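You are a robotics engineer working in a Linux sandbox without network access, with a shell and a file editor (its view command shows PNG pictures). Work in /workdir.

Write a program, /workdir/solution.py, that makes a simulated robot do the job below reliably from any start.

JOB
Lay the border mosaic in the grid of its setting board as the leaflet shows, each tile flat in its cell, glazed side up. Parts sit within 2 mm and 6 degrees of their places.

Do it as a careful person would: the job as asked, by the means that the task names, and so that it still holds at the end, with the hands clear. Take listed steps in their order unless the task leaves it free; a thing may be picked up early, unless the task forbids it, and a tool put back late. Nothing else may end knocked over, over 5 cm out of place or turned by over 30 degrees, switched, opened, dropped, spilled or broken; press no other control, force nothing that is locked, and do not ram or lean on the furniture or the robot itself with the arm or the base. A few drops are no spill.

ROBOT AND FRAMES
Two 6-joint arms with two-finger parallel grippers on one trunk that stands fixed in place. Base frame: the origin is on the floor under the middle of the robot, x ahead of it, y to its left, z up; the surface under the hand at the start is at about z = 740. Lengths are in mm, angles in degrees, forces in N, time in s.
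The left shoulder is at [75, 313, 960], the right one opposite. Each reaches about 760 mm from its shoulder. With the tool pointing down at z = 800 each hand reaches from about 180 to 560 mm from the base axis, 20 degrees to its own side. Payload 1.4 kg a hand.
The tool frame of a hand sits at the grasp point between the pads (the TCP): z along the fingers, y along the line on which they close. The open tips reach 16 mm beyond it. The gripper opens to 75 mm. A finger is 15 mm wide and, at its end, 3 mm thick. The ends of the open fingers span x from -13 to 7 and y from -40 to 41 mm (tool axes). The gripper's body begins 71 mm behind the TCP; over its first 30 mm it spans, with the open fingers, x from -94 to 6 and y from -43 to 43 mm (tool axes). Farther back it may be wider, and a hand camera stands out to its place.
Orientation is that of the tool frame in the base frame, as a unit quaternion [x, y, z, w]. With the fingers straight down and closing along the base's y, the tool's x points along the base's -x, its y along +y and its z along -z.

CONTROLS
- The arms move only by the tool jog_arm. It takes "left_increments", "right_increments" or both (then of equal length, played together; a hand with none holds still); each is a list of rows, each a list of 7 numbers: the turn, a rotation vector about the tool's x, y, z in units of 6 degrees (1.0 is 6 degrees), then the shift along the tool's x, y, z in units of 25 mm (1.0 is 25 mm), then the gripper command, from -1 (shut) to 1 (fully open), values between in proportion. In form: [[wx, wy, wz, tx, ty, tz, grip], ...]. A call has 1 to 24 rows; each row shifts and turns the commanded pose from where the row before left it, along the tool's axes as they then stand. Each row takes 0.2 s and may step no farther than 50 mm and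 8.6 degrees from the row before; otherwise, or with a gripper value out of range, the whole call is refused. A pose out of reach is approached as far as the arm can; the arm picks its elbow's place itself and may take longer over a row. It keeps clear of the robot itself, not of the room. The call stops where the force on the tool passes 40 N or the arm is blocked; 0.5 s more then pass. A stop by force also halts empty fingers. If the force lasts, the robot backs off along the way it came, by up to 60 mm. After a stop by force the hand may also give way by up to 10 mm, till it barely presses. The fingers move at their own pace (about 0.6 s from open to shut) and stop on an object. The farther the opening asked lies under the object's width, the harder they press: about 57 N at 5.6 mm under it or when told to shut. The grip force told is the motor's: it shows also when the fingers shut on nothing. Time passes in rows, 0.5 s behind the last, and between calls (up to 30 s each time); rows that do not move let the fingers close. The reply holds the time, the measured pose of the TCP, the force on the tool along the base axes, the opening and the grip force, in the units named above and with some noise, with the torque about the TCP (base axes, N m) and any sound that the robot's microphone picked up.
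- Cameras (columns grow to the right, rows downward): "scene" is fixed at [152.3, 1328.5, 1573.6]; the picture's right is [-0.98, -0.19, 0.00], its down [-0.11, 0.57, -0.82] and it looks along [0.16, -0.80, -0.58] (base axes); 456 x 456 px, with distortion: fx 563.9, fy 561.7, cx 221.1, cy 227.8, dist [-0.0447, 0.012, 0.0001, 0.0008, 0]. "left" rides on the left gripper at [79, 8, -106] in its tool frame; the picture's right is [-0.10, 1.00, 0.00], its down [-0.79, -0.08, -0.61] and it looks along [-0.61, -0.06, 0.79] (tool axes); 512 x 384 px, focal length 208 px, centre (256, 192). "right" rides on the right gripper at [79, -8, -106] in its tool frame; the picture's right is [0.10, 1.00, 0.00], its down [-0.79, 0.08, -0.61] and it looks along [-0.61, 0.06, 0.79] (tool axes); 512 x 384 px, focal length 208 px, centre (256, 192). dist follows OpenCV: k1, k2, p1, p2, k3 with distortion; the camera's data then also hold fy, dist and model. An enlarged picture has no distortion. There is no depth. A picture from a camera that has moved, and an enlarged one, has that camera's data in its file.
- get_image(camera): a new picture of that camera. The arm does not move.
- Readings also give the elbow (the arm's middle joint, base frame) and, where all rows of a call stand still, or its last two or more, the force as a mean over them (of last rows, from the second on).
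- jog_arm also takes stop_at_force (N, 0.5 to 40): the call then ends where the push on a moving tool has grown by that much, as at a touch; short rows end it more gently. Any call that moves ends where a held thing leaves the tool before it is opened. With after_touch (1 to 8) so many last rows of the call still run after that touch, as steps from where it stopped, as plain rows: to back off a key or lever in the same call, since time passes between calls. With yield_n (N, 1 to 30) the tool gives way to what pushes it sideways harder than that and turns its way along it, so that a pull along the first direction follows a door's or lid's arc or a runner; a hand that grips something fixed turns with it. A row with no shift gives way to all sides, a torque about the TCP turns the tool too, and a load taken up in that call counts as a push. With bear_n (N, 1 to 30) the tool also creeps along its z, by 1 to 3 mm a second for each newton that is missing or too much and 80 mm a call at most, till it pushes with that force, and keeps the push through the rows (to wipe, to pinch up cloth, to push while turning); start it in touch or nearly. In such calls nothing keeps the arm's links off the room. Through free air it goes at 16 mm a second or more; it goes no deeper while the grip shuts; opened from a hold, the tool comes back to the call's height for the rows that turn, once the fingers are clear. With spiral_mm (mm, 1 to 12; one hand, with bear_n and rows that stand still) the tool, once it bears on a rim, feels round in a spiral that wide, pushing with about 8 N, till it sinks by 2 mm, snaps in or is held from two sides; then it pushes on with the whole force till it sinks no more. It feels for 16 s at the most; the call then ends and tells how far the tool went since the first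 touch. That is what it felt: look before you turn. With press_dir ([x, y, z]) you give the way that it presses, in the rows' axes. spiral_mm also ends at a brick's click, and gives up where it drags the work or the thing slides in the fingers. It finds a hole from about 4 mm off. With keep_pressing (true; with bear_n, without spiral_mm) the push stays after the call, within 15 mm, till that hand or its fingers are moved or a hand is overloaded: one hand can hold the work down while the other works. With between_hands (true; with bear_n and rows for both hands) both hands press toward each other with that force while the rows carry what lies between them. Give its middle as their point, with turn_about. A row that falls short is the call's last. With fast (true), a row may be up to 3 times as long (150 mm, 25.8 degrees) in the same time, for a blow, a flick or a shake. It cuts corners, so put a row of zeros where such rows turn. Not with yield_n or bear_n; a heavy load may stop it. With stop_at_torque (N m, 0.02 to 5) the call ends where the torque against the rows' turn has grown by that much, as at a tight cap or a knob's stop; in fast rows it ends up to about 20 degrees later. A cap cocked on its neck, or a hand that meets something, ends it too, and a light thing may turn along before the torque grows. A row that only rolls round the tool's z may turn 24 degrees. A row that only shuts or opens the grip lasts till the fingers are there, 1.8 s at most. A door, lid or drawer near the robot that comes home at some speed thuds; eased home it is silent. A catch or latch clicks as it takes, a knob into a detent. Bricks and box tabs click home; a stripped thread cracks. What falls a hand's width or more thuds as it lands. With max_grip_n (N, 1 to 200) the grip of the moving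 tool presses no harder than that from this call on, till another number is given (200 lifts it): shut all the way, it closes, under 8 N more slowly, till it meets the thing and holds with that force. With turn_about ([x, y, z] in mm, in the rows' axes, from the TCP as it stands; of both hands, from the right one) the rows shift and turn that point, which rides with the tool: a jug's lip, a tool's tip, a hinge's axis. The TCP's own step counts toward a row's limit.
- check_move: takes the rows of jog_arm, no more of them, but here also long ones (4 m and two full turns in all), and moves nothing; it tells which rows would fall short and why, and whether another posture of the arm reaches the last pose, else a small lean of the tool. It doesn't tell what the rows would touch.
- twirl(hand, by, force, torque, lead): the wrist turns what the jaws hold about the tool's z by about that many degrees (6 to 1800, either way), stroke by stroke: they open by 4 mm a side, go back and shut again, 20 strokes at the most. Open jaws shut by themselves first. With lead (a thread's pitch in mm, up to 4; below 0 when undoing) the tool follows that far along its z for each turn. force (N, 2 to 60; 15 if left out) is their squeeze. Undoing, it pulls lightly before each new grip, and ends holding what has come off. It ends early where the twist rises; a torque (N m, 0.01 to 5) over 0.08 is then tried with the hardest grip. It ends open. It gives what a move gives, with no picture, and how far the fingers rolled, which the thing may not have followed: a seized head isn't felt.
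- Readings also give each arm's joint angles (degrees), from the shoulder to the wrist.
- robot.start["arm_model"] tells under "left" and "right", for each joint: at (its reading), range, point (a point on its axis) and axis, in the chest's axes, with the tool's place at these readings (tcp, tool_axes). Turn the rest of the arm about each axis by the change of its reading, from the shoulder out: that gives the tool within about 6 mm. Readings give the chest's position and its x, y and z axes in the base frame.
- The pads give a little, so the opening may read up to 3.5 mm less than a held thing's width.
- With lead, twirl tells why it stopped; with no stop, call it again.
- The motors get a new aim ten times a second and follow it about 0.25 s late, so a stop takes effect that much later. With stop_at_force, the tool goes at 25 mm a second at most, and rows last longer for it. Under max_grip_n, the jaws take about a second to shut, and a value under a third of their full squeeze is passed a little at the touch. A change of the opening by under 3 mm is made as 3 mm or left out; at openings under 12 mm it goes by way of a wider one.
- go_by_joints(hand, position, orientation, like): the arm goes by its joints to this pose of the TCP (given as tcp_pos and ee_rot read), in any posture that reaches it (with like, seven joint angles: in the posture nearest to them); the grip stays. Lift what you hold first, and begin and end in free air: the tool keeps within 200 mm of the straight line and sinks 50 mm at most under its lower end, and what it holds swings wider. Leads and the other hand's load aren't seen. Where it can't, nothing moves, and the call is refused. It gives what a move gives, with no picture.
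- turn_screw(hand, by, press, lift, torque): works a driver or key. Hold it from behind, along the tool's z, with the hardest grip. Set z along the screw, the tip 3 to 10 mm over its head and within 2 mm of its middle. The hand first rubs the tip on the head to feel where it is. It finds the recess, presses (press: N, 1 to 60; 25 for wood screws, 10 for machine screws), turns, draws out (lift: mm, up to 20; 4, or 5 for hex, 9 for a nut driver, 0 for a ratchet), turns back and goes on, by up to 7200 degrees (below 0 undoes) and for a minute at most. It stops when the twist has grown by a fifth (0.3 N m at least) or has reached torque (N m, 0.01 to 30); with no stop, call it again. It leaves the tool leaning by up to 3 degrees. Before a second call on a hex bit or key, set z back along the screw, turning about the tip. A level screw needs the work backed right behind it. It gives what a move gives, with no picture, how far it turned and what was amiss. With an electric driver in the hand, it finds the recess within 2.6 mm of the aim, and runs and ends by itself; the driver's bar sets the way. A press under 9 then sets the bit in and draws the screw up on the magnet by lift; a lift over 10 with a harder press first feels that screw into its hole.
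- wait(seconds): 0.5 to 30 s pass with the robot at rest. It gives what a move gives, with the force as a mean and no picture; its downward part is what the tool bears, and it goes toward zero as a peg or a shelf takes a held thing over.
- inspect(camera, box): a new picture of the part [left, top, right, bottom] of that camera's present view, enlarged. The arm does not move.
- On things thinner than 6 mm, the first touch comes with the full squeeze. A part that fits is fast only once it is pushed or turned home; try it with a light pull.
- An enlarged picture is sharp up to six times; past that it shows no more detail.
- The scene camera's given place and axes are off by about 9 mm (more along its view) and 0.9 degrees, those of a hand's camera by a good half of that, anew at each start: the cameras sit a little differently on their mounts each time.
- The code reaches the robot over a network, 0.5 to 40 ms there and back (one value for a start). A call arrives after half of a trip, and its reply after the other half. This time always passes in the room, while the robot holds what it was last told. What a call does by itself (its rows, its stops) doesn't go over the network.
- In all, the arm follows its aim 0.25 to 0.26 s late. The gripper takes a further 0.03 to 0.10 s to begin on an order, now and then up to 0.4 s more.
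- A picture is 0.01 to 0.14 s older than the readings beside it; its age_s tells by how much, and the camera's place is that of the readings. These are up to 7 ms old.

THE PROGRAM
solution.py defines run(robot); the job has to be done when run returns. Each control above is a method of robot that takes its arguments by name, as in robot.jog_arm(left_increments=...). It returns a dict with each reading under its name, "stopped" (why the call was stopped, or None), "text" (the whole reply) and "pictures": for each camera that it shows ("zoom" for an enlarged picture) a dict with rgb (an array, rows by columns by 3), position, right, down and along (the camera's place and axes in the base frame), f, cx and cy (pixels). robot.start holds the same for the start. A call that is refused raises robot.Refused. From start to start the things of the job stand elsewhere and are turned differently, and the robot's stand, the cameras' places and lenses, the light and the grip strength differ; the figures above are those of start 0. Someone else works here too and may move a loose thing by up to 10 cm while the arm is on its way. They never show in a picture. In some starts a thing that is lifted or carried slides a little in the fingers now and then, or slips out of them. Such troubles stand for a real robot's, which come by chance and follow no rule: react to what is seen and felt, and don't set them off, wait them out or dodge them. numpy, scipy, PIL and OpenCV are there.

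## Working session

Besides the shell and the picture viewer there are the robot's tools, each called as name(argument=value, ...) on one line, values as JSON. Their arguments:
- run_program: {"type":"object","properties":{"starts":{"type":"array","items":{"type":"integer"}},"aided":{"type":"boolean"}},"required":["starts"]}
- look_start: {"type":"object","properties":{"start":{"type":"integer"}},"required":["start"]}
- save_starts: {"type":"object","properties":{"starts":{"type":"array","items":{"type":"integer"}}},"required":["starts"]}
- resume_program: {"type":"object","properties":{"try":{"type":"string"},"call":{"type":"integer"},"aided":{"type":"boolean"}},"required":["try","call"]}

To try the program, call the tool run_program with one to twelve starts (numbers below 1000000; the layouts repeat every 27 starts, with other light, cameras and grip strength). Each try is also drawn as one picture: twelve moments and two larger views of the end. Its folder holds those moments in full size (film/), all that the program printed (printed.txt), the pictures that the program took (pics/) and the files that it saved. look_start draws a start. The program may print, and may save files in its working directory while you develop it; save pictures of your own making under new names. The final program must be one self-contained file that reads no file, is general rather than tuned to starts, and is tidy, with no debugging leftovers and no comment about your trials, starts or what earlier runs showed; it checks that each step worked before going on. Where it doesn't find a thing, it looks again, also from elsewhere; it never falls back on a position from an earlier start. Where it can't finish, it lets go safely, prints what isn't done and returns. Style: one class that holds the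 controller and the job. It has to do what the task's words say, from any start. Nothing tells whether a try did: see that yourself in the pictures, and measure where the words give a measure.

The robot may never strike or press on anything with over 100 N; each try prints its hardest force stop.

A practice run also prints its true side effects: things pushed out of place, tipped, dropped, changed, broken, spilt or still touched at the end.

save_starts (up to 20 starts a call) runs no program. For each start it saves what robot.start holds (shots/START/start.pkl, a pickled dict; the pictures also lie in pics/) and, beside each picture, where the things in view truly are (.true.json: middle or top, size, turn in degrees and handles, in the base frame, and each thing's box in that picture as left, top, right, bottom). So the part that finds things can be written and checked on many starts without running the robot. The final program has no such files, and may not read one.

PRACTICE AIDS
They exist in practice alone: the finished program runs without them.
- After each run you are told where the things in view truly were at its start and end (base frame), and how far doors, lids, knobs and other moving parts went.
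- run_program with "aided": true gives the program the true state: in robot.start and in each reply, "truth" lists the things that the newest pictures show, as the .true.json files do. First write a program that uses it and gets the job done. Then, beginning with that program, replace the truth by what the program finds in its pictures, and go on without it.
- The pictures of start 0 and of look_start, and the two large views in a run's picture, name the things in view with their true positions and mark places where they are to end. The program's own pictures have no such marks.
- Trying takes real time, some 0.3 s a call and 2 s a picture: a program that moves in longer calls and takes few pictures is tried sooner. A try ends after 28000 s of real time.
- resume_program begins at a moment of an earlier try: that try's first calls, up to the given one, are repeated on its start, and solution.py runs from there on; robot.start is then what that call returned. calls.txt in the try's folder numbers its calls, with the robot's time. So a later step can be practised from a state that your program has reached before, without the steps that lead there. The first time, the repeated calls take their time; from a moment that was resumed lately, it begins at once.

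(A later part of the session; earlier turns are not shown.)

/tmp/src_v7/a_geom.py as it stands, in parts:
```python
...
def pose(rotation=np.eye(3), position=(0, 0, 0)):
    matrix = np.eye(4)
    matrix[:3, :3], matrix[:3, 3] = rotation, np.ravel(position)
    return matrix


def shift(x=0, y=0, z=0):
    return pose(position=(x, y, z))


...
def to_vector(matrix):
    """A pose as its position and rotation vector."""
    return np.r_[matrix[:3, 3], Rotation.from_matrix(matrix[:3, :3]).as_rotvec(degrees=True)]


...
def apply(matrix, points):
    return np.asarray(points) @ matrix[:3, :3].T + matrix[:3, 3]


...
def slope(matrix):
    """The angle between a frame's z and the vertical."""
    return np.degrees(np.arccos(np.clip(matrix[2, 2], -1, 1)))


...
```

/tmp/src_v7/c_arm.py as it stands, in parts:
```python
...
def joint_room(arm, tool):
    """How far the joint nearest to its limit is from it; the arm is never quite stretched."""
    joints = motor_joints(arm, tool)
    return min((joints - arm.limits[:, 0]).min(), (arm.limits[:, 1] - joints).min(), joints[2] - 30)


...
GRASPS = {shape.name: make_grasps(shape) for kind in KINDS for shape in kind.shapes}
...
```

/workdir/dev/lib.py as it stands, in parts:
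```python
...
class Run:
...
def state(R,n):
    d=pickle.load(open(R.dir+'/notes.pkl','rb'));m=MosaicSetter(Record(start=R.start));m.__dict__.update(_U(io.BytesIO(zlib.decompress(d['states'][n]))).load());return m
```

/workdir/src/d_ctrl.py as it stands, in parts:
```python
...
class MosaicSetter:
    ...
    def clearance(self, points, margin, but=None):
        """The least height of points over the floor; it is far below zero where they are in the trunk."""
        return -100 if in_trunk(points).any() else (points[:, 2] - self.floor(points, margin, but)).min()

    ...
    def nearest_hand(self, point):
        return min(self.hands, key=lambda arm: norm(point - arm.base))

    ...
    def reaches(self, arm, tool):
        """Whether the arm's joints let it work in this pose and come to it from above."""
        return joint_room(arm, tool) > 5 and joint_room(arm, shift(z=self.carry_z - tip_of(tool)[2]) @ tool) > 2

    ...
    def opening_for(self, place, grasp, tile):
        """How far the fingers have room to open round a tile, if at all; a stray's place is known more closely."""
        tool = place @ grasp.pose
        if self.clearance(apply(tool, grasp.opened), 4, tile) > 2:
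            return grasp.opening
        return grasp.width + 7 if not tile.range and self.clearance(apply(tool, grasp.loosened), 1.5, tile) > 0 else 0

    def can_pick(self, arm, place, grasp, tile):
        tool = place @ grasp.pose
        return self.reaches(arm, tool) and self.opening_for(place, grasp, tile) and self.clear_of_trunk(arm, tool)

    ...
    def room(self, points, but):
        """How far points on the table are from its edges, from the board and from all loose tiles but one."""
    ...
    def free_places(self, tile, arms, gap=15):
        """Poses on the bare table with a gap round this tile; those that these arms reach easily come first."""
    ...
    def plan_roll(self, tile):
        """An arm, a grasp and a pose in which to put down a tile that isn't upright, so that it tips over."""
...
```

```bash
cd /workdir && cat src/a_geom.py src/c_arm.py
```

```text
"""Lays the border mosaic into the grid of its setting board.

Lengths are in mm and angles in degrees. Poses are 4 x 4 matrices. The frame of a tile sits in the
middle of its underside; that of the board in the middle of its grid, with x along it and z up.
"""
from collections import Counter
from contextlib import suppress
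from itertools import groupby, product
from types import SimpleNamespace as Record

import cv2
import numpy as np
from numpy.linalg import inv, norm
from scipy.ndimage import gaussian_filter1d, map_coordinates, maximum_filter1d
from scipy.optimize import least_squares, linprog
from scipy.spatial.transform import Rotation


# ------------------------------------------------------------------------------------ geometry

def pose(rotation=np.eye(3), position=(0, 0, 0)):
    matrix = np.eye(4)
    matrix[:3, :3], matrix[:3, 3] = rotation, np.ravel(position)
    return matrix


def shift(x=0, y=0, z=0):
    return pose(position=(x, y, z))


def turn(axis, angle):
    c, s = np.cos(np.radians(angle)), np.sin(np.radians(angle))
    i, j = {"x": (1, 2), "y": (2, 0), "z": (0, 1)}[axis]
    matrix = np.eye(4)
    matrix[i, i], matrix[i, j], matrix[j, i], matrix[j, j] = c, -s, s, c
    return matrix


def to_vector(matrix):
    """A pose as its position and rotation vector."""
    return np.r_[matrix[:3, 3], Rotation.from_matrix(matrix[:3, :3]).as_rotvec(degrees=True)]


def from_vector(vector):
    return pose(cv2.Rodrigues(np.radians(vector[3:]))[0], vector[:3])


def apply(matrix, points):
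    return np.asarray(points) @ matrix[:3, :3].T + matrix[:3, 3]


def unit(vectors):
    return vectors / (norm(vectors, axis=-1, keepdims=True) + 1e-12)


def heading(vector):
    return np.degrees(np.arctan2(vector[1], vector[0]))


def slope(matrix):
    """The angle between a frame's z and the vertical."""
    return np.degrees(np.arccos(np.clip(matrix[2, 2], -1, 1)))


def level(matrix, z):
    """The frame laid flat at height z."""
    return shift(*matrix[:2, 3], z) @ turn("z", heading(matrix[:, 0]))


def at_height(points, z):
    return np.c_[points, np.full(len(points), z)]


def outward(outline):
    """The outward normals of the sides of a counter-clockwise outline."""
    along = unit(np.roll(outline, -1, 0) - outline)
    return np.c_[along[:, 1], -along[:, 0]]


def inset(outline, margin):
    after = outward(outline)
    before = np.roll(after, 1, 0)
    return outline - margin * (before + after) / (1 + (before * after).sum(1))[:, None]


def round_about(outline, count):
    """So many points on each side of an outline."""
    return np.linspace(outline, np.roll(outline, 1, 0), count, endpoint=False).reshape(-1, 2)


def prism(outline, bottom, top):
    return np.r_[at_height(outline, bottom), at_height(outline, top)]


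def rectangle(length, width):
    return np.array([[-1, -1], [1, -1], [1, 1], [-1, 1]]) * [length / 2, width / 2]


def project(view, points):
    """The pixels of points that are given in the camera's frame."""
    return view.centre + view.f * points[..., :2] / np.maximum(points[..., 2:], 1)


def backproject(view, eye, pixels, z):
    """Where the rays through these pixels meet the height z."""
    rays = at_height((np.reshape(pixels, (-1, 2)) - view.centre) / view.f, 1) @ eye[:3, :3].T
    return eye[:3, 3] + rays * ((z - eye[2, 3]) / np.minimum(rays[:, 2], -1e-3))[:, None]


def sample(channel, pixels):
    return map_coordinates(channel, [pixels[..., 1] - 0.5, pixels[..., 0] - 0.5], order=1, mode="nearest")


def in_picture(view, pixels, margin):
    return ((pixels > margin) & (pixels < np.array(view.rgb.shape[1::-1]) - margin)).all(-1)


# ------------------------------------------------------------------------------------ the mosaic

JOINT, RIB_WIDTH, RIB_CREST, RIB_HEIGHT, BOARD_THICKNESS = 3.0, 2.0, 0.7, 4.0, 22.0
GRID, BOARD = (282.0, 97.0), (322.0, 137.0)
BISCUIT, INLAY = 2.5, 0.5  # the height of a tile's unglazed foot, and the size of a lozenge's inlay
SETTLING = 0.8  # the floor of the cells lies so far under the board's frame


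def make_shape(name, colour, rings, outline, turns):
    """A tile as it lies on one of its faces: rings round its body, and the outline that it covers."""
    return Record(name=name, colour=colour, rings=rings, outline=outline, turns=turns, stripe=None,
                  height=rings[..., 2].max(), radius=norm(outline, axis=1).max(), foot=at_height(outline, 0),
                  rim=at_height(round_about(outline, 6), 0))


def turned_over(kind, side, angle):
    """A tile rolled over one of its sides by 90 or 180 degrees; from the pose tipped it falls a quarter turn back."""
    rings = apply(turn("x", -angle) @ turn("z", 90 - heading(outward(kind.outline)[side])), kind.rings)
    low, high = rings.min((0, 1)), rings.max((0, 1))
    if angle == 90:
        rings = rings - np.r_[(low + high)[:2] / 2, low[2]]
        shape = make_shape(kind.name + " on its side", kind.colour, rings, rectangle(*(high - low)[:2]), (0,))
        shape.stripe = np.linspace(*(rings[0] + rings[1])[np.argsort(rings[0, :, 2])[-2:]] / 2, 24)[2:-2]
    else:
        rings = rings - [0, 0, low[2]]
        shape = make_shape(kind.name + " upside down", "yellow", rings, rings[0, ::-1, :2], kind.turns)
    roll = turn("x", heading([shape.height / 2, -shape.outline[:, 1].min()]) + 11)
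    shape.upright, shape.tipped = kind, shift(z=-apply(roll, rings)[..., 2].min()) @ roll
    return shape


def tile_kind(name, colour, cell, side, height=11.0, bevel=0.8, turns=(0, 180)):
    """A kind of tile, from the middle lines of the ribs round its cell and a side on which it can stand."""
    cell = np.array(cell, float)
    outline = inset(cell, JOINT / 2)
    moments = cv2.moments(outline.astype(np.float32))
    middle = np.array([moments["m10"], moments["m01"]]) / moments["m00"]
    outline = outline - middle
    rings = np.array([at_height(inset(outline, margin), z) for margin, z in
                      ((0, 0), (0, BISCUIT), (0, height - bevel), (0.3 * bevel, height - 0.3 * bevel),
                       (bevel, height))])
    kind = make_shape(name, colour, rings, outline, turns)
    kind.cell, kind.middle, kind.upright = cell - middle, middle, kind
    kind.shapes = [kind, turned_over(kind, side, 90), turned_over(kind, side, 180)]
    return kind


LOZENGE = tile_kind("lozenge", "black", [(24, 0), (0, 33.5), (-24, 0), (0, -33.5)], 0)
WHITE = tile_kind("white corner", "white", [(24, 0), (0, -33.5), (38, -33.5), (38, 0)], 2, turns=(0,))
YELLOW = tile_kind("yellow corner", "yellow", [(24, 0), (38, 0), (38, 33.5), (0, 33.5)], 1, turns=(0,))
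WIDE = tile_kind("wide bar", "blue", rectangle(27, 67), 1)
NARROW = tile_kind("narrow bar", "grey", rectangle(19, 67), 1)
PENCIL = tile_kind("pencil", "black", rectangle(141, 15), 0, height=14.0, bevel=4.0)

# The leaflet's steps in their order: the kind of tile, and x, y and turn of each of its cells.
STEPS = [(LOZENGE, [(-76, 0, 0), (65, 0, 0)]),
         (WHITE, list(product((-76, 65), [0], (0, 180)))),
         (YELLOW, list(product((-76, 65), [0], (0, 180)))),
         (WIDE, [(-127.5, 0, 0), (13.5, 0, 0)]),
         (NARROW, [(-28.5, 0, 0), (-9.5, 0, 0), (112.5, 0, 0), (131.5, 0, 0)]),
         (PENCIL, list(product((-70.5, 70.5), (-41, 41), [0])))]
KINDS = [kind for kind, _ in STEPS]


def make_cells():
    return [Record(kind=kind, pose=shift(x, y) @ turn("z", angle) @ shift(*kind.middle), tile=None,
                   seated=False, done=False, rubs=0) for kind, places in STEPS for x, y, angle in places]


def nearest_turn(kind, place, tile):
    """Of the poses in which a tile covers the same place, the one nearest to the pose tile."""
    return min((place @ turn("z", angle) for angle in kind.turns),
               key=lambda option: norm(to_vector(inv(tile) @ option)[3:]))


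def perches(kind):
    """The poses, in its cell's frame, in which a tile lies with one of its sides on a rib."""
    for normal in outward(kind.outline):
        depths, facing = kind.outline @ normal, turn("z", heading(normal))
        tilt = turn("y", -np.degrees(np.arcsin(RIB_HEIGHT / np.ptp(depths))))
        yield facing @ shift(depths.min() + 2.5, 0, -SETTLING) @ tilt @ shift(-depths.min()) @ inv(facing)


def rib_samples():
    """Points on the middle lines of the ribs, away from crossings, and the ribs' directions."""
    points, directions = [], []
    for cell in make_cells():
        corners = apply(cell.pose, at_height(cell.kind.cell, RIB_HEIGHT / 4))
        for a, b in zip(corners, np.roll(corners, -1, 0)):
            for distance in np.arange(0, norm(b - a), 0.5):
                points.append(a + unit(b - a) * distance)
                directions.append(unit(b - a))
    points, directions = np.array(points), np.array(directions)
    free, kept = np.ones(len(points), bool), []
    for i in range(len(points)):
        if free[i]:
            distance = norm(points - points[i], axis=1)
            if (abs(directions[distance < 4] @ directions[i]) > 0.99).all():
                kept.append(i)
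                free &= distance > 2.4
    return points[kept], directions[kept]


RIB_POINTS, RIB_DIRECTIONS = rib_samples()


# ------------------------------------------------------------------------------------ the arm

DOWN = pose(np.diag([-1.0, 1.0, -1.0]))
FINGER_REACH, FULL_OPENING = 16.0, 75.0

# The plate under the shoulders, which overhangs the table.
TRUNK_FROM, TRUNK_TO = np.array([0, -430, 805]), np.array([165, 430, 862])
TRUNK_POINTS = np.array(list(product(*(np.linspace(*span) for span in zip(TRUNK_FROM, TRUNK_TO, (9, 44, 2))))))

# How far an arm's readings are off, as a rule and beyond that: its joints, its camera's mount, the trunk's tilt.
USUAL_ERRORS = np.array([0, 0.8, 0, 0, 0, 0] + [0, 0, 0, 0, 0, 0] + [0, -1.0])
ERROR_SIZES = np.array([1, 1, 1, 3, 3, 3] + [4, 4, 4, 0.4, 0.4, 0.4] + [0.4, 0.5])


def in_trunk(points):
    return ((points > TRUNK_FROM) & (points < TRUNK_TO)).all(-1)


def read_pose(reply, side):
    return pose(Rotation.from_quat(reply[side + "_ee_rot"]).as_matrix(), reply[side + "_tcp_pos"])


def camera_pose(picture):
    axes = np.array([picture["right"], picture["down"], picture["along"]]).T
    return pose(Rotation.from_matrix(axes).as_matrix(), picture["position"])


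def make_arm(start, side):
    """An arm with its links, as complex numbers (radius, height) at pitch zero, and its state.

    Its joints here are: bearing, shoulder, elbow, wrist pitch, wrist yaw and roll.
    """
    model, used = start["arm_model"][side], [0, 1, 3, 4, 5, 6]
    at, limits = np.array(model["at"])[used], np.array(model["range"])[used]
    points = np.array(model["point"])[used] + start["chest position"]
    axes = np.array(model["axis"])[used]
    tool = pose(Rotation.from_matrix(np.transpose(model["tool_axes"])).as_matrix(),
                np.add(model["tcp"], start["chest position"]))
    wrist = points[4] + axes[4] * ((points[5] - points[4]) @ axes[4])
    chain = apply(turn("z", -at[0] * axes[0, 2]), np.array([*points[1:4], wrist]) - points[0]) @ [1, 0, 1j]
    limits[0], limits[4] = np.sort(limits[0] * axes[0, 2]), limits[4] - 90
    read = read_pose(start, side)
    return Record(side=side, base=points[0], shoulder=chain[0], limits=limits, wrist=apply(inv(tool), wrist),
                  links=np.diff(chain) * np.exp(1j * np.radians(np.cumsum(at[1:4]))),
                  mount=inv(read) @ camera_pose(start["pictures"][side]), errors=USUAL_ERRORS,
                  read=read, opening=FULL_OPENING, width=start[side + "_width"], load=None, swaying=False,
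                  push=0, finger_marks=[])


def forward(arm, joints):
    pitch = np.cumsum(joints[1:4])
    wrist = arm.shoulder + (arm.links * np.exp(-1j * np.radians(pitch))).sum()
    return (shift(*arm.base) @ turn("z", joints[0]) @ shift(wrist.real, 0, wrist.imag) @ turn("y", pitch[2] - 180)
            @ turn("x", joints[4]) @ turn("z", joints[5]) @ DOWN @ shift(*-arm.wrist))


def inverse(arm, tool):
    """The joints for a pose of the tool; the elbow is straight where the pose is too far."""
    offset = apply(tool, arm.wrist) - arm.base
    bearing = heading(offset)
    r = turn("z", -bearing) @ tool @ DOWN
    pitch = 180 + np.degrees(np.arctan2(r[0, 2], r[2, 2]))
    yaw, roll = np.degrees([np.arcsin(np.clip(-r[1, 2], -1, 1)), np.arctan2(r[1, 0], r[1, 1])])
    upper, fore, hand = arm.links
    span = norm(offset[:2]) + 1j * offset[2] - arm.shoulder - hand * np.exp(-1j * np.radians(pitch))
    bend = np.arccos(np.clip((abs(span) ** 2 - abs(upper) ** 2 - abs(fore) ** 2) / (2 * abs(upper * fore)), -1, 1))
    elbow = bend + np.angle(fore / upper)
    shoulder, elbow = np.degrees([np.angle((upper + fore * np.exp(-1j * elbow)) / span), elbow])
    return np.array([bearing, shoulder, elbow, pitch - shoulder - elbow, yaw, roll])


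def trunk_tilt(arm):
    return shift(*arm.base) @ from_vector([0, 0, 0, *arm.errors[12:], 0]) @ shift(*-arm.base)


def true_tool(arm, read=None):
    """Where the tool truly is when the motors read this pose."""
    return trunk_tilt(arm) @ forward(arm, inverse(arm, arm.read if read is None else read) + arm.errors[:6])


def true_mount(arm):
    return arm.mount @ from_vector(arm.errors[6:12])


def motor_joints(arm, tool):
    return inverse(arm, inv(trunk_tilt(arm)) @ tool) - arm.errors[:6]


def joint_room(arm, tool):
    """How far the joint nearest to its limit is from it; the arm is never quite stretched."""
    joints = motor_joints(arm, tool)
    return min((joints - arm.limits[:, 0]).min(), (arm.limits[:, 1] - joints).min(), joints[2] - 30)


def within_limits(arm, read):
    """The pose at the same place, turned as far as it takes to keep the wrist's joints off their limits."""
    for _ in range(4):
        joints = inverse(arm, read)
        wrist = np.clip(joints, arm.limits[:, 0] + 1.5, arm.limits[:, 1] - 1.5)[3:]
        if (wrist == joints[3:]).all():
            break
        read = pose(forward(arm, np.r_[joints[:3], wrist])[:3, :3], read[:3, 3])
    return read


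def steps_through(arm, goals, stride, swing):
    """Steps in the tool's frame that take it through these poses, on arcs round the arm's foot."""
    def polar(tool):
        offset = tool[:3, 3] - arm.base
        return np.array([norm(offset[:2]), heading(offset), offset[2]])

    steps, start = [], arm.read
    for goal in goals:
        goal = within_limits(arm, forward(arm, motor_joints(arm, goal)))
        joints, places = [inverse(arm, start), inverse(arm, goal)], [polar(start), polar(goal)]
        count, excess = 0, 2
        while excess > 1 and count < 200:
            count = max(count + 1, int(count * excess))
            path = [pose(forward(arm, q)[:3, :3], arm.base + apply(turn("z", bearing), [r, 0, z]))
                    for q, (r, bearing, z) in zip(np.linspace(*joints, count + 1), np.linspace(*places, count + 1))]
            path[1:-1] = [within_limits(arm, read) for read in path[1:-1]]
            leg = [inv(a) @ b for a, b in zip(path, path[1:])]
            excess = max(max(norm(v[:3]) / stride, norm(v[3:]) / swing) for v in map(to_vector, leg))
        steps += leg
        start = goal
    return steps


def rows_for(arm, steps):
    """Steps of the tool as the robot's controls take them."""
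    grip = float(np.clip(2 * arm.opening / FULL_OPENING - 1, -1, 1))
    return {arm.side + "_increments": [[*(v[3:] / 6).tolist(), *(v[:3] / 25).tolist(), grip]
                                       for v in map(to_vector, steps)]}


def hand_pose(tip, yaw, lean=0):
    """The tool with the middle of its fingertips at tip, leaning the way its camera looks."""
    return shift(*tip) @ turn("z", yaw) @ turn("y", -lean) @ DOWN @ shift(z=-FINGER_REACH)


def tip_of(tool):
    return apply(tool, [0, 0, FINGER_REACH])


# A finger in slices: z, x from and to, and its thickness, in the tool's frame.
FINGER = np.array([[16, -6, 5, 3], [13, -9.5, 6, 3.5], [-4, -26, 6.5, 7.5], [-30, -50, 7, 19], [-55, -75, 7, 35]])
# Points on the gripper's body, the wrist and the camera.
HAND = np.array([*product((-94, -44, 6), (-45, 0, 45), (-71, -101)), *product((-125, 0), (-45, 45), (-150, -260)),
                 *product((65, 105), (-25, 25), (-95, -135))])


def finger_corners(opening, side):
    return np.array([[(x, side * (opening / 2 + y), z) for x, y in ((a, 0), (b, 0), (b, thick), (a, thick))]
                     for z, a, b, thick in FINGER])


def gripper_mask(view, margin):
    """The pixels that the hand's own gripper covers."""
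    body = np.array(list(product((-94, 12), (-60, 60), (-53, -85))))
    fingers = [finger_corners(view.width, side) for side in (-1, 1)]
    mask = np.zeros(view.rgb.shape[:2], np.uint8)
    for part in [body] + [finger[i:i + 2].reshape(-1, 3) for finger in fingers for i in range(len(FINGER) - 1)]:
        grown = (part[:, None] + margin * np.r_[np.eye(3), -np.eye(3)]).reshape(-1, 3)
        cv2.fillConvexPoly(mask, cv2.convexHull(np.int32(project(view, apply(inv(true_mount(view.arm)), grown)))), 1)
    return mask


def gripper_points(opening):
    """Points all over the fingers, the rest of the hand and the camera's line of sight."""
    heights = np.array([16, 13, 10, 7, 4, 0, -6, -14, -30, -55])
    slices = np.array([np.interp(-heights, -FINGER[:, 0], column) for column in FINGER.T]).T
    fingers = [(x, side * (opening / 2 + y), z) for z, a, b, thick in slices
               for x, side, y in product(np.linspace(a, b, 5), (-1, 1), (0, thick))]
    return np.array([*fingers, *HAND, *np.linspace((66, 0, -86), (26, 0, -25), 4)])


def make_grasps(kind):
    """The ways to hold a tile between two parallel sides, the best ones first."""
    grasps = []
    for i, normal in enumerate(outward(kind.outline)):
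        near, far = (np.roll(kind.outline, -k, 0)[:2] for k in (i, i + 2))
        depths, along = kind.rings[..., :2] @ normal, normal[::-1] * [1, -1]
        width = np.ptp(depths)
        if min((abs(depths - end) < 0.1).sum() for end in (depths.min(), depths.max())) < 4 or width > 65:
            continue
        middle = np.median(np.r_[near, far] @ along) * along + (depths.max() - width / 2) * normal
        slides = (0, 20, -20, 40, -40) if kind.upright is PENCIL else (0,)
        if abs(middle @ along) > 1:
            slides = np.sign(middle @ along) * np.array([0, 3, 6])
        opening = min(width + 16, FULL_OPENING)
        hand = dict(width=width, opening=opening, opened=np.r_[gripper_points(opening), gripper_points(width + 4)],
                    loosened=np.r_[gripper_points(width + 6), gripper_points(width - 1)])
        heights = (3.5, 6.5 if kind is kind.upright else kind.height - 5.5)
        for height, lean, slide in product(heights, (0, 10, -10, 20, -20, 30, -30, 40, -40), slides):
            if slide and height > 4 and kind.upright is not PENCIL:
                continue
            tool = hand_pose([*middle + slide * along, 0], heading(along), lean) @ shift(1.5 - lean / 10)
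            tool = shift(z=height - apply(tool, finger_corners(width, 1)[0])[:, 2].min()) @ tool
            cost = height + abs(lean) / 5 + abs(slide) / 10
            grasps.append(Record(pose=tool, lean=lean, height=height, cost=cost, **hand))
    return sorted(grasps, key=lambda grasp: grasp.cost)


OPEN_HAND = gripper_points(FULL_OPENING)
GRASPS = {shape.name: make_grasps(shape) for kind in KINDS for shape in kind.shapes}


def outside(outline, frame, points):
    """How far points lie outside an outline that is given in a frame, seen from above."""
    sides = outward(outline)
    return (apply(inv(level(frame, 0)), points)[..., :2] @ sides.T - (sides * outline).sum(1)).max(-1)


def overhang(kind, tile):
    """How far a tile, whose pose is given in its cell's frame, is beyond its place at the worst side."""
    moved = apply(tile, kind.rings[0])[:, :2] - kind.outline
    sides = outward(kind.outline)
    return max((moved * sides).sum(1).max(), (np.roll(moved, -1, 0) * sides).sum(1).max())
```

```bash
cd /workdir && cat dev/lib.py | head -120; cat dev/t48.py; grep -n -- "-- adv" runs/027_start29/log.txt | sed -n 38,60p
```

```text
import glob,pickle,json,time,sys
for f in sorted(glob.glob('/workdir/src/[a-c]_*.py')): exec(compile(open(f).read(),f,'exec'))
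np.set_printoptions(precision=2,suppress=True,linewidth=200)
def mkview(c): return Record(rgb=c['rgb'].astype(np.float32),f=c['f'],centre=np.array([c['cx'],c['cy']]),read=camera_pose(c))
from PIL import Image
class Run:
    def __init__(s,name):
        s.dir=glob.glob(f'/workdir/runs/{name}')[0];d=pickle.load(open(s.dir+'/notes.pkl','rb'));s.start=d['start'];s.notes=d['notes']
        fs=sorted([f for f in glob.glob(s.dir+'/pics/*.png') if not f.split('/')[-1].startswith('000')],key=lambda f:int(f.split('/')[-1].split('_')[0]))
        s.file=dict(zip([x['n'] for x in s.notes if x['tag']=='call' and x['name'] in('get_image','inspect')],fs))
        s.arms={k:make_arm(s.start,k) for k in('left','right')}
    def get(s,*tags): return [x for x in s.notes if x['tag'] in tags]
    def view(s,x):
        d=x['view'] if 'view' in x else x
        v=Record(**d,rgb=np.array(Image.open(s.file[d['n']]).convert('RGB')).astype(np.float32),arm=s.arms[d['side']]);v.arm.errors=v.errors;v.blocked=gripper_mask(v,.5 if v.f>210 else 2);return v
def bright(rgb,k=1):
    im=(255*(np.clip(rgb,0,255)/255)**.7).astype(np.uint8)
    return im if k==1 else cv2.resize(im,None,fx=k,fy=k,interpolation=cv2.INTER_CUBIC if k>1 else cv2.INTER_AREA)
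def grid(ims,cols,out='/workdir/pics/z.png'):
    h=max(i.shape[0] for i in ims);w=max(i.shape[1] for i in ims);W=np.zeros((h*((len(ims)+cols-1)//cols),w*cols,3),np.uint8)
    for k,i in enumerate(ims): W[k//cols*h:k//cols*h+i.shape[0],k%cols*w:k%cols*w+i.shape[1]]=i
    Image.fromarray(W).save(out)
def label(im,t,y=14): cv2.putText(im,str(t),(3,y),0,.5,(255,255,0),1,cv2.LINE_AA);return im
def draw_tile(im,v,kind,seen,k=1,col=(255,0,0)):
    P,D,H=tile_edges(kind,v,seen)
    for p,d,h in zip(P,D,H):
        a,b=(project(v,apply(seen,[p-d*h*.5,p+d*h*.5]))*k-.5)*16
        cv2.line(im,tuple(int(x) for x in a),tuple(int(x) for x in b),col,1,cv2.LINE_AA,4)
    return im
PAL=dict(table=(0,110,0),board=(120,100,100),rib=(255,100,0),white=(255,255,255),yellow=(255,255,0),blue=(0,80,255),grey=(0,255,255),black=(0,0,0))
def paint(m):
    im=np.full(m['table'].shape+(3,),(255,0,255),np.uint8)
    for k in m: im[m[k]]=PAL.get(k,(150,75,0))
    return im
K={s.name:s for k in KINDS for s in k.shapes}
_view=Run.view
def _v(s,x):
    d=x['view'] if 'view' in x else x
    if len(d['errors'])==12: d['errors']=np.r_[d['errors'],0,0]
    v=_view(s,x);v.blocked=v.blocked|silhouette(v,TRUNK_POINTS);return v
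Run.view=_v
def log(*a): pass
def note(*a,**k): pass
exec(compile(open('/workdir/src/d_ctrl.py').read(),'d_ctrl','exec'))
def setter(R,x):
    m=MosaicSetter(Record(start=R.start));m.arms=[R.arms['left'],R.arms['right']];m.hands=m.arms[:];m.layer=m.arms[0]
    m.board,m.map,m.relief=x['board'],x['map'],x['relief'].astype(float)
    for c,t in zip(m.cells,x["cells"]): c.tile=t;c.seated=t is not None and t[2,3]<0
    m.tiles=[Record(kind=K[k],pose=p,range=300) for k,p in x['tiles']]
    for a,c in zip(m.arms,x['colours']): a.table_colour=c
    return m
import io,zlib
class _U(pickle.Unpickler):
    def find_class(s,mod,name): return super().find_class(mod,name)
    def persistent_load(s,p): return K[p[1]] if p[0]=='shape' else GRASPS[p[1]][p[2]]
def state(R,n):
    d=pickle.load(open(R.dir+'/notes.pkl','rb'));m=MosaicSetter(Record(start=R.start));m.__dict__.update(_U(io.BytesIO(zlib.decompress(d['states'][n]))).load());return m
exec(open('/workdir/dev/lib.py').read())
def log(*a): print(*a)
R=Run('025_start12');d=pickle.load(open(R.dir+'/notes.pkl','rb'));print(sorted(d['states'])[:12])
for n,p in ((186,(746,471)),(1822,(685,130))):
    m=state(R,n);m.clear_of_trunk=lambda arm,tool:True
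    for c in m.cells: c.done=c.seated
    tile=min(m.tiles,key=lambda t:norm(t.pose[:2,3]-p));t=time.time()
    arm,tool,stroke=m.plan_drag(tile);print(tile.kind.name,arm.side,180-slope(tool),tip_of(tool),stroke,time.time()-t)
369: 894  827.0 -- advance narrow bar
374: 902  833.4 -- advance narrow bar
390: 941  869.9 -- advance narrow bar
395: 949  876.4 -- advance narrow bar
415:1005  921.6 -- advance narrow bar
428:1021  944.0 -- advance narrow bar
433:1029  950.5 -- advance narrow bar
438:1037  958.5 -- advance pencil
453:1079  999.1 -- advance pencil
460:1087 1006.1 -- advance narrow bar
465:1095 1021.8 -- advance narrow bar
470:1103 1029.5 -- advance pencil
477:1120 1049.0 -- advance pencil
489:1127 1056.4 -- advance pencil
498:1138 1083.4 -- advance pencil
510:1144 1091.8 -- advance pencil
519:1155 1120.1 -- advance pencil
531:1161 1128.6 -- advance pencil
540:1175 1156.1 -- advance pencil
552:1181 1163.5 -- advance pencil
561:1200 1190.3 -- advance pencil
573:1206 1198.6 -- advance pencil
582:1236 1225.1 -- advance pencil
```

```bash
cd /workdir && cat dev/dbg.py; sed -n '/^1087/,/^1141/p' runs/027_start29/log.txt | cut -c1-220
```

```text
import pickle, time, builtins
np.set_printoptions(precision=2,suppress=True,linewidth=200)
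NOTES=[];TRUTH={}
class Spy:
    def __init__(s,r): s.r=r;s.start=r.start;s.Refused=r.Refused;s.n=0;s.t=0;s.last=None;s.truth=r.start.get('truth')
    def __getattr__(s,name):
        def f(**k):
            s.n+=1;r=getattr(s.r,name)(**k);s.t=r.get('time_s',s.t);s.last=r
            if r.get('truth'): s.truth=r['truth']
            if r.get('stopped') or 'short by' in r.get('text','') or 'sound' in r.get('text','').lower(): log('  !',name,r.get('stopped'),r['text'][-250:].replace('\n',' | '))
            NOTES.append(dict(tag='call',n=s.n,name=name,args=k,reply={a:b for a,b in r.items() if a!='pictures'}))
            return r
        return f
SPY=None;LINES=[]
def log(*a):
    LINES.append(f'{SPY.n:4d} {SPY.t:6.1f} '+' '.join(f'{x:.2f}' if isinstance(x,float) else str(x) for x in a))
def _pack(b):
    if isinstance(b,Record) and hasattr(b,'rgb'): return dict(n=b.n,side=b.arm.side,f=b.f,centre=b.centre,read=b.read,width=b.width,errors=b.arm.errors.copy(),eye=b.eye)
    if isinstance(b,Record) and hasattr(b,'rings'): return b.name
    if isinstance(b,list): return [_pack(x) for x in b]
    return b
def note(tag,**k): NOTES.append(dict(tag=tag,n=SPY.n,**{a:_pack(b) for a,b in k.items()}))
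_snap=MosaicSetter.snap
def snap(self,*a,**k):
    v=_snap(self,*a,**k);v.n=SPY.n;return v
MosaicSetter.snap=snap
def run(robot):
    global SPY
    SPY=Spy(robot);t=time.time();c=time.process_time()
    try: main(SPY)
    except Exception:
        import traceback;log(traceback.format_exc());print(traceback.format_exc()[-600:])
    finally:
        st={a:b for a,b in SPY.start.items() if a!='pictures'};st['pictures']={a:{k:v for k,v in b.items() if k!='rgb'} for a,b in SPY.start['pictures'].items()}
        pickle.dump(dict(start=st,notes=NOTES,states=STATES),open('notes.pkl','wb'));open('log.txt','w').write('\n'.join(LINES)+'\n')
        print('calls',SPY.n,'sim',SPY.t,'real',round(time.time()-t),'cpu',round(time.process_time()-c))
def STATE(m): return dict(board=m.board.copy(),map=m.map,relief=m.relief.astype(np.float16),cells=[c.tile for c in m.cells],tiles=[(t.kind.name,t.pose) for t in m.tiles],colours=[getattr(a,'table_colour',None) for a in m.arms])
_advance=MosaicSetter.advance
import io,zlib
_IDS={id(s):('shape',s.name) for k in KINDS for s in k.shapes};_IDS.update({id(g):('grasp',n,i) for n,G in GRASPS.items() for i,g in enumerate(G)})
class _P(pickle.Pickler):
    def persistent_id(s,o): return _IDS.get(id(o))
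class _U(pickle.Unpickler):
    def persistent_load(s,p): return next(x for k in KINDS for x in k.shapes if x.name==p[1]) if p[0]=='shape' else GRASPS[p[1]][p[2]]
STATES={}
def dump(m):
    b=io.BytesIO();_P(b).dump({k:v for k,v in m.__dict__.items() if k not in('robot','board_views')});STATES[SPY.n]=zlib.compress(b.getvalue())
def restore(robot,run,n):
    d=pickle.load(open(f'/workdir/runs/{run}/notes.pkl','rb'));st=d['start']
    for p in st['pictures'].values(): p['rgb']=np.zeros((384,512,3),np.uint8)
    robot.start=st;robot.n=n;m=MosaicSetter(robot);m.__dict__.update(_U(io.BytesIO(zlib.decompress(d['states'][n]))).load());m.prepare=lambda:None;return m
def advance(self,kind):
    if 'prepare' in self.__dict__: del self.prepare
    dump(self);log('-- advance',kind.name)
    try: _advance(self,kind)
    except (Trouble,self.robot.Refused) as e:
        log('TROUBLE',type(e).__name__,e);raise
    finally: open('log.txt','w').write('\n'.join(LINES)+'\n')
MosaicSetter.advance=advance
def truth_near(p):
    if not SPY.truth: return None
    T=SPY.truth['things'] if isinstance(SPY.truth,dict) else SPY.truth
    t=min(T,key=lambda t:norm(np.array(t['centre'][:2])-p[:2]));return (t['name'],t['centre'],t['yaw'],t['tilt'],t['foot_top_z'])
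_take_in=MosaicSetter.take_in
def take_in(self,tile,eye):
    log('   truth',truth_near(tile.pose[:3,3]));_take_in(self,tile,eye)
MosaicSetter.take_in=take_in
def full(robot,m=None):
    m=m or MosaicSetter(robot)
    try: m.run()
    finally:
        txt='\n'.join(LINES)
        print({k:txt.count(k) for k in ('TILE','FERRY','DRAG','RELEASE','SEAT','TROUBLE','slipped','SEARCH','DOUBT')})
def is_start(robot,x,y): return norm(np.array(robot.start['left_tcp_pos'][:2])-[x,y])<2
def quick(robot):
    m=MosaicSetter(robot);m.find_board()
    away = heading(m.board[:, 1] * np.sign(m.board[:2, 1] @ (m.board[:2, 3] - m.layer.base[:2])))
    m.map = shift(*m.board[:2, 3], m.table_z) @ turn("z", away) @ shift(*[-MAP_SIZE * MAP_STEP / 2] * 2)
    m.learn_arm(m.layer,8);m.survey(lambda:False);return m
def with_drops(chance,seed,limit=1e9):
    rng=np.random.default_rng(seed);_travel=MosaicSetter.travel;last=[False]
    def travel(self,arm,goal,*a):
        if SPY.n>limit: raise SystemError('limit')
        if arm.load and not last[0] and arm.load.kind is arm.load.kind.upright and rng.random()<chance(arm.load.kind):
            steps=steps_through(arm,self.route(arm,goal),30,8.4);k=int(len(steps)*(1-rng.random()**2*.8))
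            self.jog(arm,steps[:max(k-2,1)]);kind=arm.load.kind
            arm.opening=min(arm.width+8,75);SPY.jog_arm(**rows_for(arm,steps[max(k-2,1):k+1]));arm.opening=0
            r=SPY.jog_arm(**rows_for(arm,[np.eye(4)]));last[0]=True
            log('DROP',kind.name,tip_of(true_tool(arm,read_pose(r,arm.side))),'in board',apply(inv(self.board),tip_of(true_tool(arm,read_pose(r,arm.side)))))
            self.take_readings(arm,r)
        if arm.load: last[0]=False
        _travel(self,arm,goal,*a)
    MosaicSetter.travel=travel
1087 1006.1    home 0.64 other 0.64 [-1.47 -0.96 -0.84 -1.35] 0.29
1087 1006.1 LAID pencil [-0.16  0.18 -1.16  0.6  -0.21  0.1 ] [-1.47 -0.96 -0.84 -1.35] 0.64
1087 1006.1 DOUBT narrow bar [-28.16   0.35]
1087 1006.1 DOUBT narrow bar [-9.77 -0.15]
1087 1006.1 -- advance narrow bar
1090 1017.3    ribs 205 0.60 1 [ 0.05 -1.28  0.07 -0.36 -0.34 -0.19]
1094 1021.8    ribs 196 0.78 1 [-0.03 -1.56  0.58 -0.28  0.25  0.11]
1095 1021.8    home 0.52 other 0.54 [-0.62 -1.96 -1.72 -0.39] 0.52
1095 1021.8 AGAIN narrow bar [ 0.18  0.45 -0.91  0.27  0.13 -0.01] [-1.04 -1.07 -0.77 -0.74] 0.52
1095 1021.8 -- advance narrow bar
1098 1025.0    ribs 227 0.89 1 [ 0.09 -1.22  0.09 -0.12  0.03  0.06]
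1102 1029.5    ribs 238 0.65 1 [ 1.21 -1.38  0.01 -0.07 -0.09 -0.24]
1103 1029.5    home 0.56 other 0.56 [-1.18 -1.34 -0.87 -0.71] 0.21
1103 1029.5 AGAIN narrow bar [ 0.03 -0.18 -1.02  0.4   0.44 -0.22] [-1.19 -1.31 -0.86 -0.74] 0.56
1103 1029.5 -- advance pencil
1106 1035.7 TILE pencil [457.87 479.55 741.71 147.27] (6.5, 0, 12)
1110 1039.0    match [-4.5  3. ] 0.76 0.69
1111 1039.0    locate [-3.41  0.47 -0.57  0.07  0.01 -0.6 ] 0.53
1119 1046.2    gripped 11.00 of 12.00 [-0.2   0.24  0.19 -0.02  0.12  0.11]
1120 1049.0   ! jog_arm stopped in row 9 (left hand): the held thing left the tool; the commanded pose is now the measured one ow a turn about the tool's z of: [110.0, -130.0] | chest position: [-0.1, 0.0, 960.0] | chest
1120 1049.0 TROUBLE Trouble a pencil slipped out of the fingers
1120 1049.0 -- advance pencil
1124 1052.2 SEARCH pencil [440.39 398.71 741.71] pencil on its side [451.48 466.29 741.71  -5.3 ] 0.89
1127 1056.4       hypo pencil 0 0.93 0.82 0.47 3.84 1.30 [ 0.04  0.81  3.84  6.42  0.23 -0.4 ]
1127 1056.4       hypo pencil 0 0.93 0.82 0.47 3.84 1.30 [ 0.04  0.81  3.84  6.42  0.23 -0.4 ]
1127 1056.4       hypo pencil on its side 0 0.92 0.71 0.64 14.64 0.91 [-4.98 -2.35 14.64  5.62  0.48  0.42]
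1127 1056.4       hypo pencil on its side 0 0.92 0.71 0.64 14.64 0.91 [-4.98 -2.35 14.64  5.62  0.48  0.42]
1127 1056.4       hypo pencil on its side 180 0.92 0.71 0.56 1.73 1.46 [-1.3   0.68 -1.73 -5.28  1.01  0.33]
1127 1056.4       hypo pencil on its side 180 0.92 0.71 0.56 1.73 1.46 [-1.3   0.68 -1.73 -5.28  1.01  0.33]
1127 1056.4       hypo pencil upside down 0 0.77 0.20 0.85 11.72 1.11 [ -1.67   1.5  -11.72   2.9    0.12  -0.36]
1127 1056.4       hypo pencil upside down 0 0.77 0.20 0.85 11.72 1.11 [ -1.67   1.5  -11.72   2.9    0.12  -0.36]
1127 1056.4 FOUND pencil on its side [451.22 465.49 739.97] 174.98 5.37 1.46
1127 1056.4    truth ('wide bar tile', [358.0, 327.0, 767.0], -90.0, 0, [762.0, 773.0])
1127 1056.4 -- advance pencil
1127 1056.4 TILE pencil on its side [449.83 465.1  743.59 174.84] None
1127 1056.4    sag 10
1127 1056.4 DRAG left 0.00 [-38.64  10.35   0.  ]
1130 1069.5    locate [ 0.85  4.62 -7.03  2.62 -0.54  0.07] 0.61
1133 1075.4    touch [447.89 462.13 751.82] [-1.6, -0.8, 6.2]
1134 1077.5    touch [448.1  461.85 751.83] [-2.2, -0.6, 6.4]
1135 1080.0    rub to [420.68 477.26 751.72] [4.1, -0.6, 7.0]
1136 1081.6    rub to [407.7  473.52 751.76] [3.9, 0.7, 5.4]
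1138 1083.4 -- advance pencil
1141 1087.5 SEARCH pencil [409.76 472.7  741.71] pencil on its side [406.76 477.2  741.71  -5.3 ] 0.91
```

```bash
cd /workdir && cat > dev/t50.py <<'EOF'
exec(open('/workdir/dev/lib.py').read())
R=Run('027_start29')
for n in (1127,1144,1161,1181,1244,1293):
    m=state(R,n);m.clear_of_trunk=lambda arm,tool:True
    tile=[t for t in m.tiles if not t.range][0]
    print(n,tile.kind.name,to_vector(tile.pose),'table',m.table_z,slope(tile.pose),[ (t.kind.name,t.pose[:2,3]) for t in m.tiles])
    grasps = sorted(GRASPS[tile.kind.name], key=lambda grasp: grasp.cost - 3 * grasp.height)
    places=m.free_places(tile,[m.nearest_hand(tile.pose[:3,3])])
    places2 = [place for place in places if m.room(apply(place @ shift(y=-tile.kind.height), tile.kind.rim), tile).min() > 15]
    print('  places',len(places),len(places2))
    arm=m.layer
    rows=[]
    for g in grasps:
        tipped=tile.kind.tipped
        lowest = apply(tipped @ g.pose, g.loosened)[:, 2].min()
        tool=tile.pose@g.pose
        rows.append((g.height,g.lean,lowest,m.reaches(arm,tool),m.opening_for(tile.pose,g,tile),m.clearance(apply(tool,g.opened),4,tile)))
    rows=np.array(rows,float)
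    ok=(rows[:,2]>-3)&(rows[:,3]>0)&(rows[:,4]>0)
    print('  grasps',len(rows),'lowest ok',(rows[:,2]>-3).sum(),'reach',(rows[:,3]>0).sum(),'opening',(rows[:,4]>0).sum(),'all',ok.sum())
    t=time.time();p=m.plan_roll(tile);print('  plan',p and (p[0].side,p[1].lean,to_vector(p[2])),time.time()-t)
EOF
python dev/t50.py
```

```text
1127 pencil on its side [449.83 465.1  743.59  -1.92  -7.99 174.84] table 741.705299961912 5.374894892899341 [('pencil', array([518.99, 278.46])), ('pencil on its side', array([449.83, 465.1 ]))]
  places 504 478
  grasps 180 lowest ok 50 reach 62 opening 170 all 24
  plan None 3.3169829845428467
1144 pencil on its side [405.25 476.58 743.8   -2.11  -9.9  174.45] table 741.705299961912 6.634575400029302 [('pencil', array([518.99, 278.46])), ('pencil on its side', array([405.25, 476.58]))]
  places 504 487
  grasps 180 lowest ok 50 reach 74 opening 178 all 25
  plan None 3.443817377090454
1161 pencil on its side [360.39 487.25 744.11  -2.39 -12.51 173.9 ] table 741.705299961912 8.368118012655511 [('pencil', array([518.99, 278.46])), ('pencil on its side', array([360.39, 487.25]))]
  places 508 498
  grasps 180 lowest ok 50 reach 84 opening 180 all 25
  plan None 3.2580947875976562
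1181 pencil on its side [317.39 498.84 742.76  -0.76 -11.53 173.65] table 741.705299961912 7.606664584945554 [('pencil', array([518.99, 278.46])), ('pencil on its side', array([317.39, 498.84]))]
  places 504 494
  grasps 180 lowest ok 50 reach 100 opening 180 all 25
  plan None 3.0997540950775146
1244 pencil on its side [237.07 518.92 741.71   0.     0.   173.51] table 741.705299961912 0.0 [('pencil', array([518.99, 278.46])), ('pencil on its side', array([237.07, 518.92]))]
  places 504 488
  grasps 180 lowest ok 50 reach 138 opening 180 all 34
  plan None 3.5768887996673584
1293 pencil on its side [276.99 522.81 743.48  -0.82 -20.03 172.92] table 741.705299961912 13.208366717491957 [('pencil', array([518.99, 278.46])), ('pencil on its side', array([276.99, 522.81]))]
  places 500 494
  grasps 180 lowest ok 50 reach 118 opening 180 all 27
  plan None 3.1928155422210693
```

```bash
cd /workdir && cat > dev/t51.py <<'EOF'
exec(open('/workdir/dev/lib.py').read())
R=Run('027_start29')
for n in (1127,):
    m=state(R,n);m.clear_of_trunk=lambda arm,tool:True
    tile=[t for t in m.tiles if not t.range][0]
    print('tipped',to_vector(tile.kind.tipped),tile.kind.height,tile.kind.outline)
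    grasps = sorted(GRASPS[tile.kind.name], key=lambda grasp: grasp.cost - 3 * grasp.height)
    places=m.free_places(tile,[m.nearest_hand(tile.pose[:3,3])])
    places = [place for place in places if m.room(apply(place @ shift(y=-tile.kind.height), tile.kind.rim), tile).min() > 15]
    print('z of places',places[0][2,3],m.table_z)
    arm=m.layer
    for g in grasps:
        tipped=tile.kind.tipped
        lowest = apply(tipped @ g.pose, g.loosened)[:, 2].min()
        if lowest>-3 and m.can_pick(arm,tile.pose,g,tile):
            r=[m.reaches(arm,p@tipped@g.pose) for p in places];c=[m.clearance(apply(p@tipped@g.pose,g.loosened),8,tile) for p in places]
            jr=[joint_room(arm,p@tipped@g.pose) for p in places]
            print(g.height,g.lean,g.width,'%.1f'%lowest,'slope',round(slope(tipped@g.pose)),sum(r),max(c).round(1),max(jr).round(1))
EOF
python dev/t51.py; grep -n "def plan_roll" -A18 /tmp/src_v5/d_ctrl.py | head -40
```

```text
tipped [ 0.    0.    6.09 60.4   0.    0.  ] 12.000000000000039 [[-69.  -7.]
 [ 69.  -7.]
 [ 69.   7.]
 [-69.   7.]]
z of places 739.4505717301666 741.705299961912
6.500000000000039 0 13.999999999999899 -2.0 slope 120 111 -4.3 41.0
6.500000000000039 0 13.999999999999899 -2.0 slope 120 106 -4.3 42.2
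6.500000000000039 0 13.999999999999899 -2.0 slope 120 113 -4.3 41.0
6.500000000000039 10 13.999999999999899 -2.0 slope 119 122 -4.3 39.7
6.500000000000039 -10 13.999999999999899 -2.0 slope 119 97 -4.3 40.1
6.500000000000039 0 13.999999999999899 -2.0 slope 120 104 -4.3 43.2
6.500000000000039 0 13.999999999999899 -2.0 slope 120 118 -4.3 38.6
6.500000000000039 10 13.999999999999899 -2.0 slope 119 120 -4.3 41.0
6.500000000000039 10 13.999999999999899 -2.0 slope 119 124 -4.3 36.5
6.500000000000039 -10 13.999999999999899 -2.0 slope 119 97 -4.3 40.1
6.500000000000039 -10 13.999999999999899 -2.0 slope 119 100 -4.3 40.0
6.500000000000039 20 13.999999999999899 -2.0 slope 118 121 -4.3 41.0
6.500000000000039 10 13.999999999999899 -2.0 slope 119 116 -4.3 43.1
6.500000000000039 10 13.999999999999899 -2.0 slope 119 121 -4.3 34.6
6.500000000000039 -10 13.999999999999899 -2.0 slope 119 105 -4.3 39.2
6.500000000000039 20 13.999999999999899 -2.0 slope 118 125 -4.3 40.5
6.500000000000039 20 13.999999999999899 -2.0 slope 118 114 -4.3 38.9
6.500000000000039 30 13.999999999999899 -2.0 slope 115 113 -4.3 36.1
6.500000000000039 20 13.999999999999899 -2.0 slope 118 126 -4.3 40.0
6.500000000000039 20 13.999999999999899 -2.0 slope 118 107 -4.3 37.5
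6.500000000000039 30 13.999999999999899 -2.0 slope 115 117 -4.3 38.7
6.500000000000039 30 13.999999999999899 -2.0 slope 115 112 -4.3 35.9
6.500000000000039 30 13.999999999999899 -2.0 slope 115 122 -4.3 40.3
6.500000000000039 30 13.999999999999899 -2.0 slope 115 113 -4.3 34.0
567:    def plan_roll(self, tile):
568-        """An arm, a grasp and a pose in which to put down a tile that isn't upright, so that it tips over."""
569-        grasps = sorted(GRASPS[tile.kind.name], key=lambda grasp: grasp.cost - 3 * grasp.height)
570-        places = [place for place in self.free_places(tile, [self.nearest_hand(tile.pose[:3, 3])])
571-                  if self.room(apply(place @ shift(y=-tile.kind.height), tile.kind.rim), tile).min() > 15]
572-        for grasp, arm, angle in product(grasps, self.hands, tile.kind.turns):
573-            tipped = tile.kind.tipped @ turn("z", angle)
574-            lowest = apply(tipped @ grasp.pose, grasp.loosened)[:, 2].min()
575-            if lowest > -3 and self.can_pick(arm, tile.pose, grasp, tile):
576-                for place in places:
577-                    tool = place @ tipped @ grasp.pose
578-                    if (self.reaches(arm, tool) and self.clearance(apply(tool, grasp.loosened), 8, tile) > -3
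579-                            and self.clear_of_trunk(arm, tool)):
580-                        return arm, grasp, place @ tipped
581-        return None
582-
583-    def plan_drag(self, tile):
584-        """An arm, a pose with its fingertips on a tile, and a stroke that draws it into reach and into the clear."""
585-        point = apply(tile.pose, [0, 0, tile.kind.height])
```

```bash
cd /workdir && cat dev/t35.py; python dev/t35.py 027_start29 1127 1130 1144 1244 1293 1446
```

```text
exec(open('/workdir/dev/lib.py').read())
R=Run(sys.argv[1]);ns=[int(a) for a in sys.argv[2:]];ims=[]
for x in R.get('load','locate','match','observe','search','identify'):
    if x['n'] in ns:
        v=R.view(x);im=bright(v.rgb)
        if x['tag']=='load': draw_tile(im,v,K[x['kind']],inv(true_mount(v.arm))@x['fit'])
        elif x['tag']=='observe':
            for k,p,s,c in x['found']: draw_tile(im,v,K[k],inv(v.eye)@p)
        else: draw_tile(im,v,K[x.get('shape',x['kind'])],inv(v.eye)@x.get('fit',x.get('pose')))
        ims.append(label(im,f"{x['tag']} {x['n']}"))
grid(ims,2 if len(ims)<7 else 3)
```

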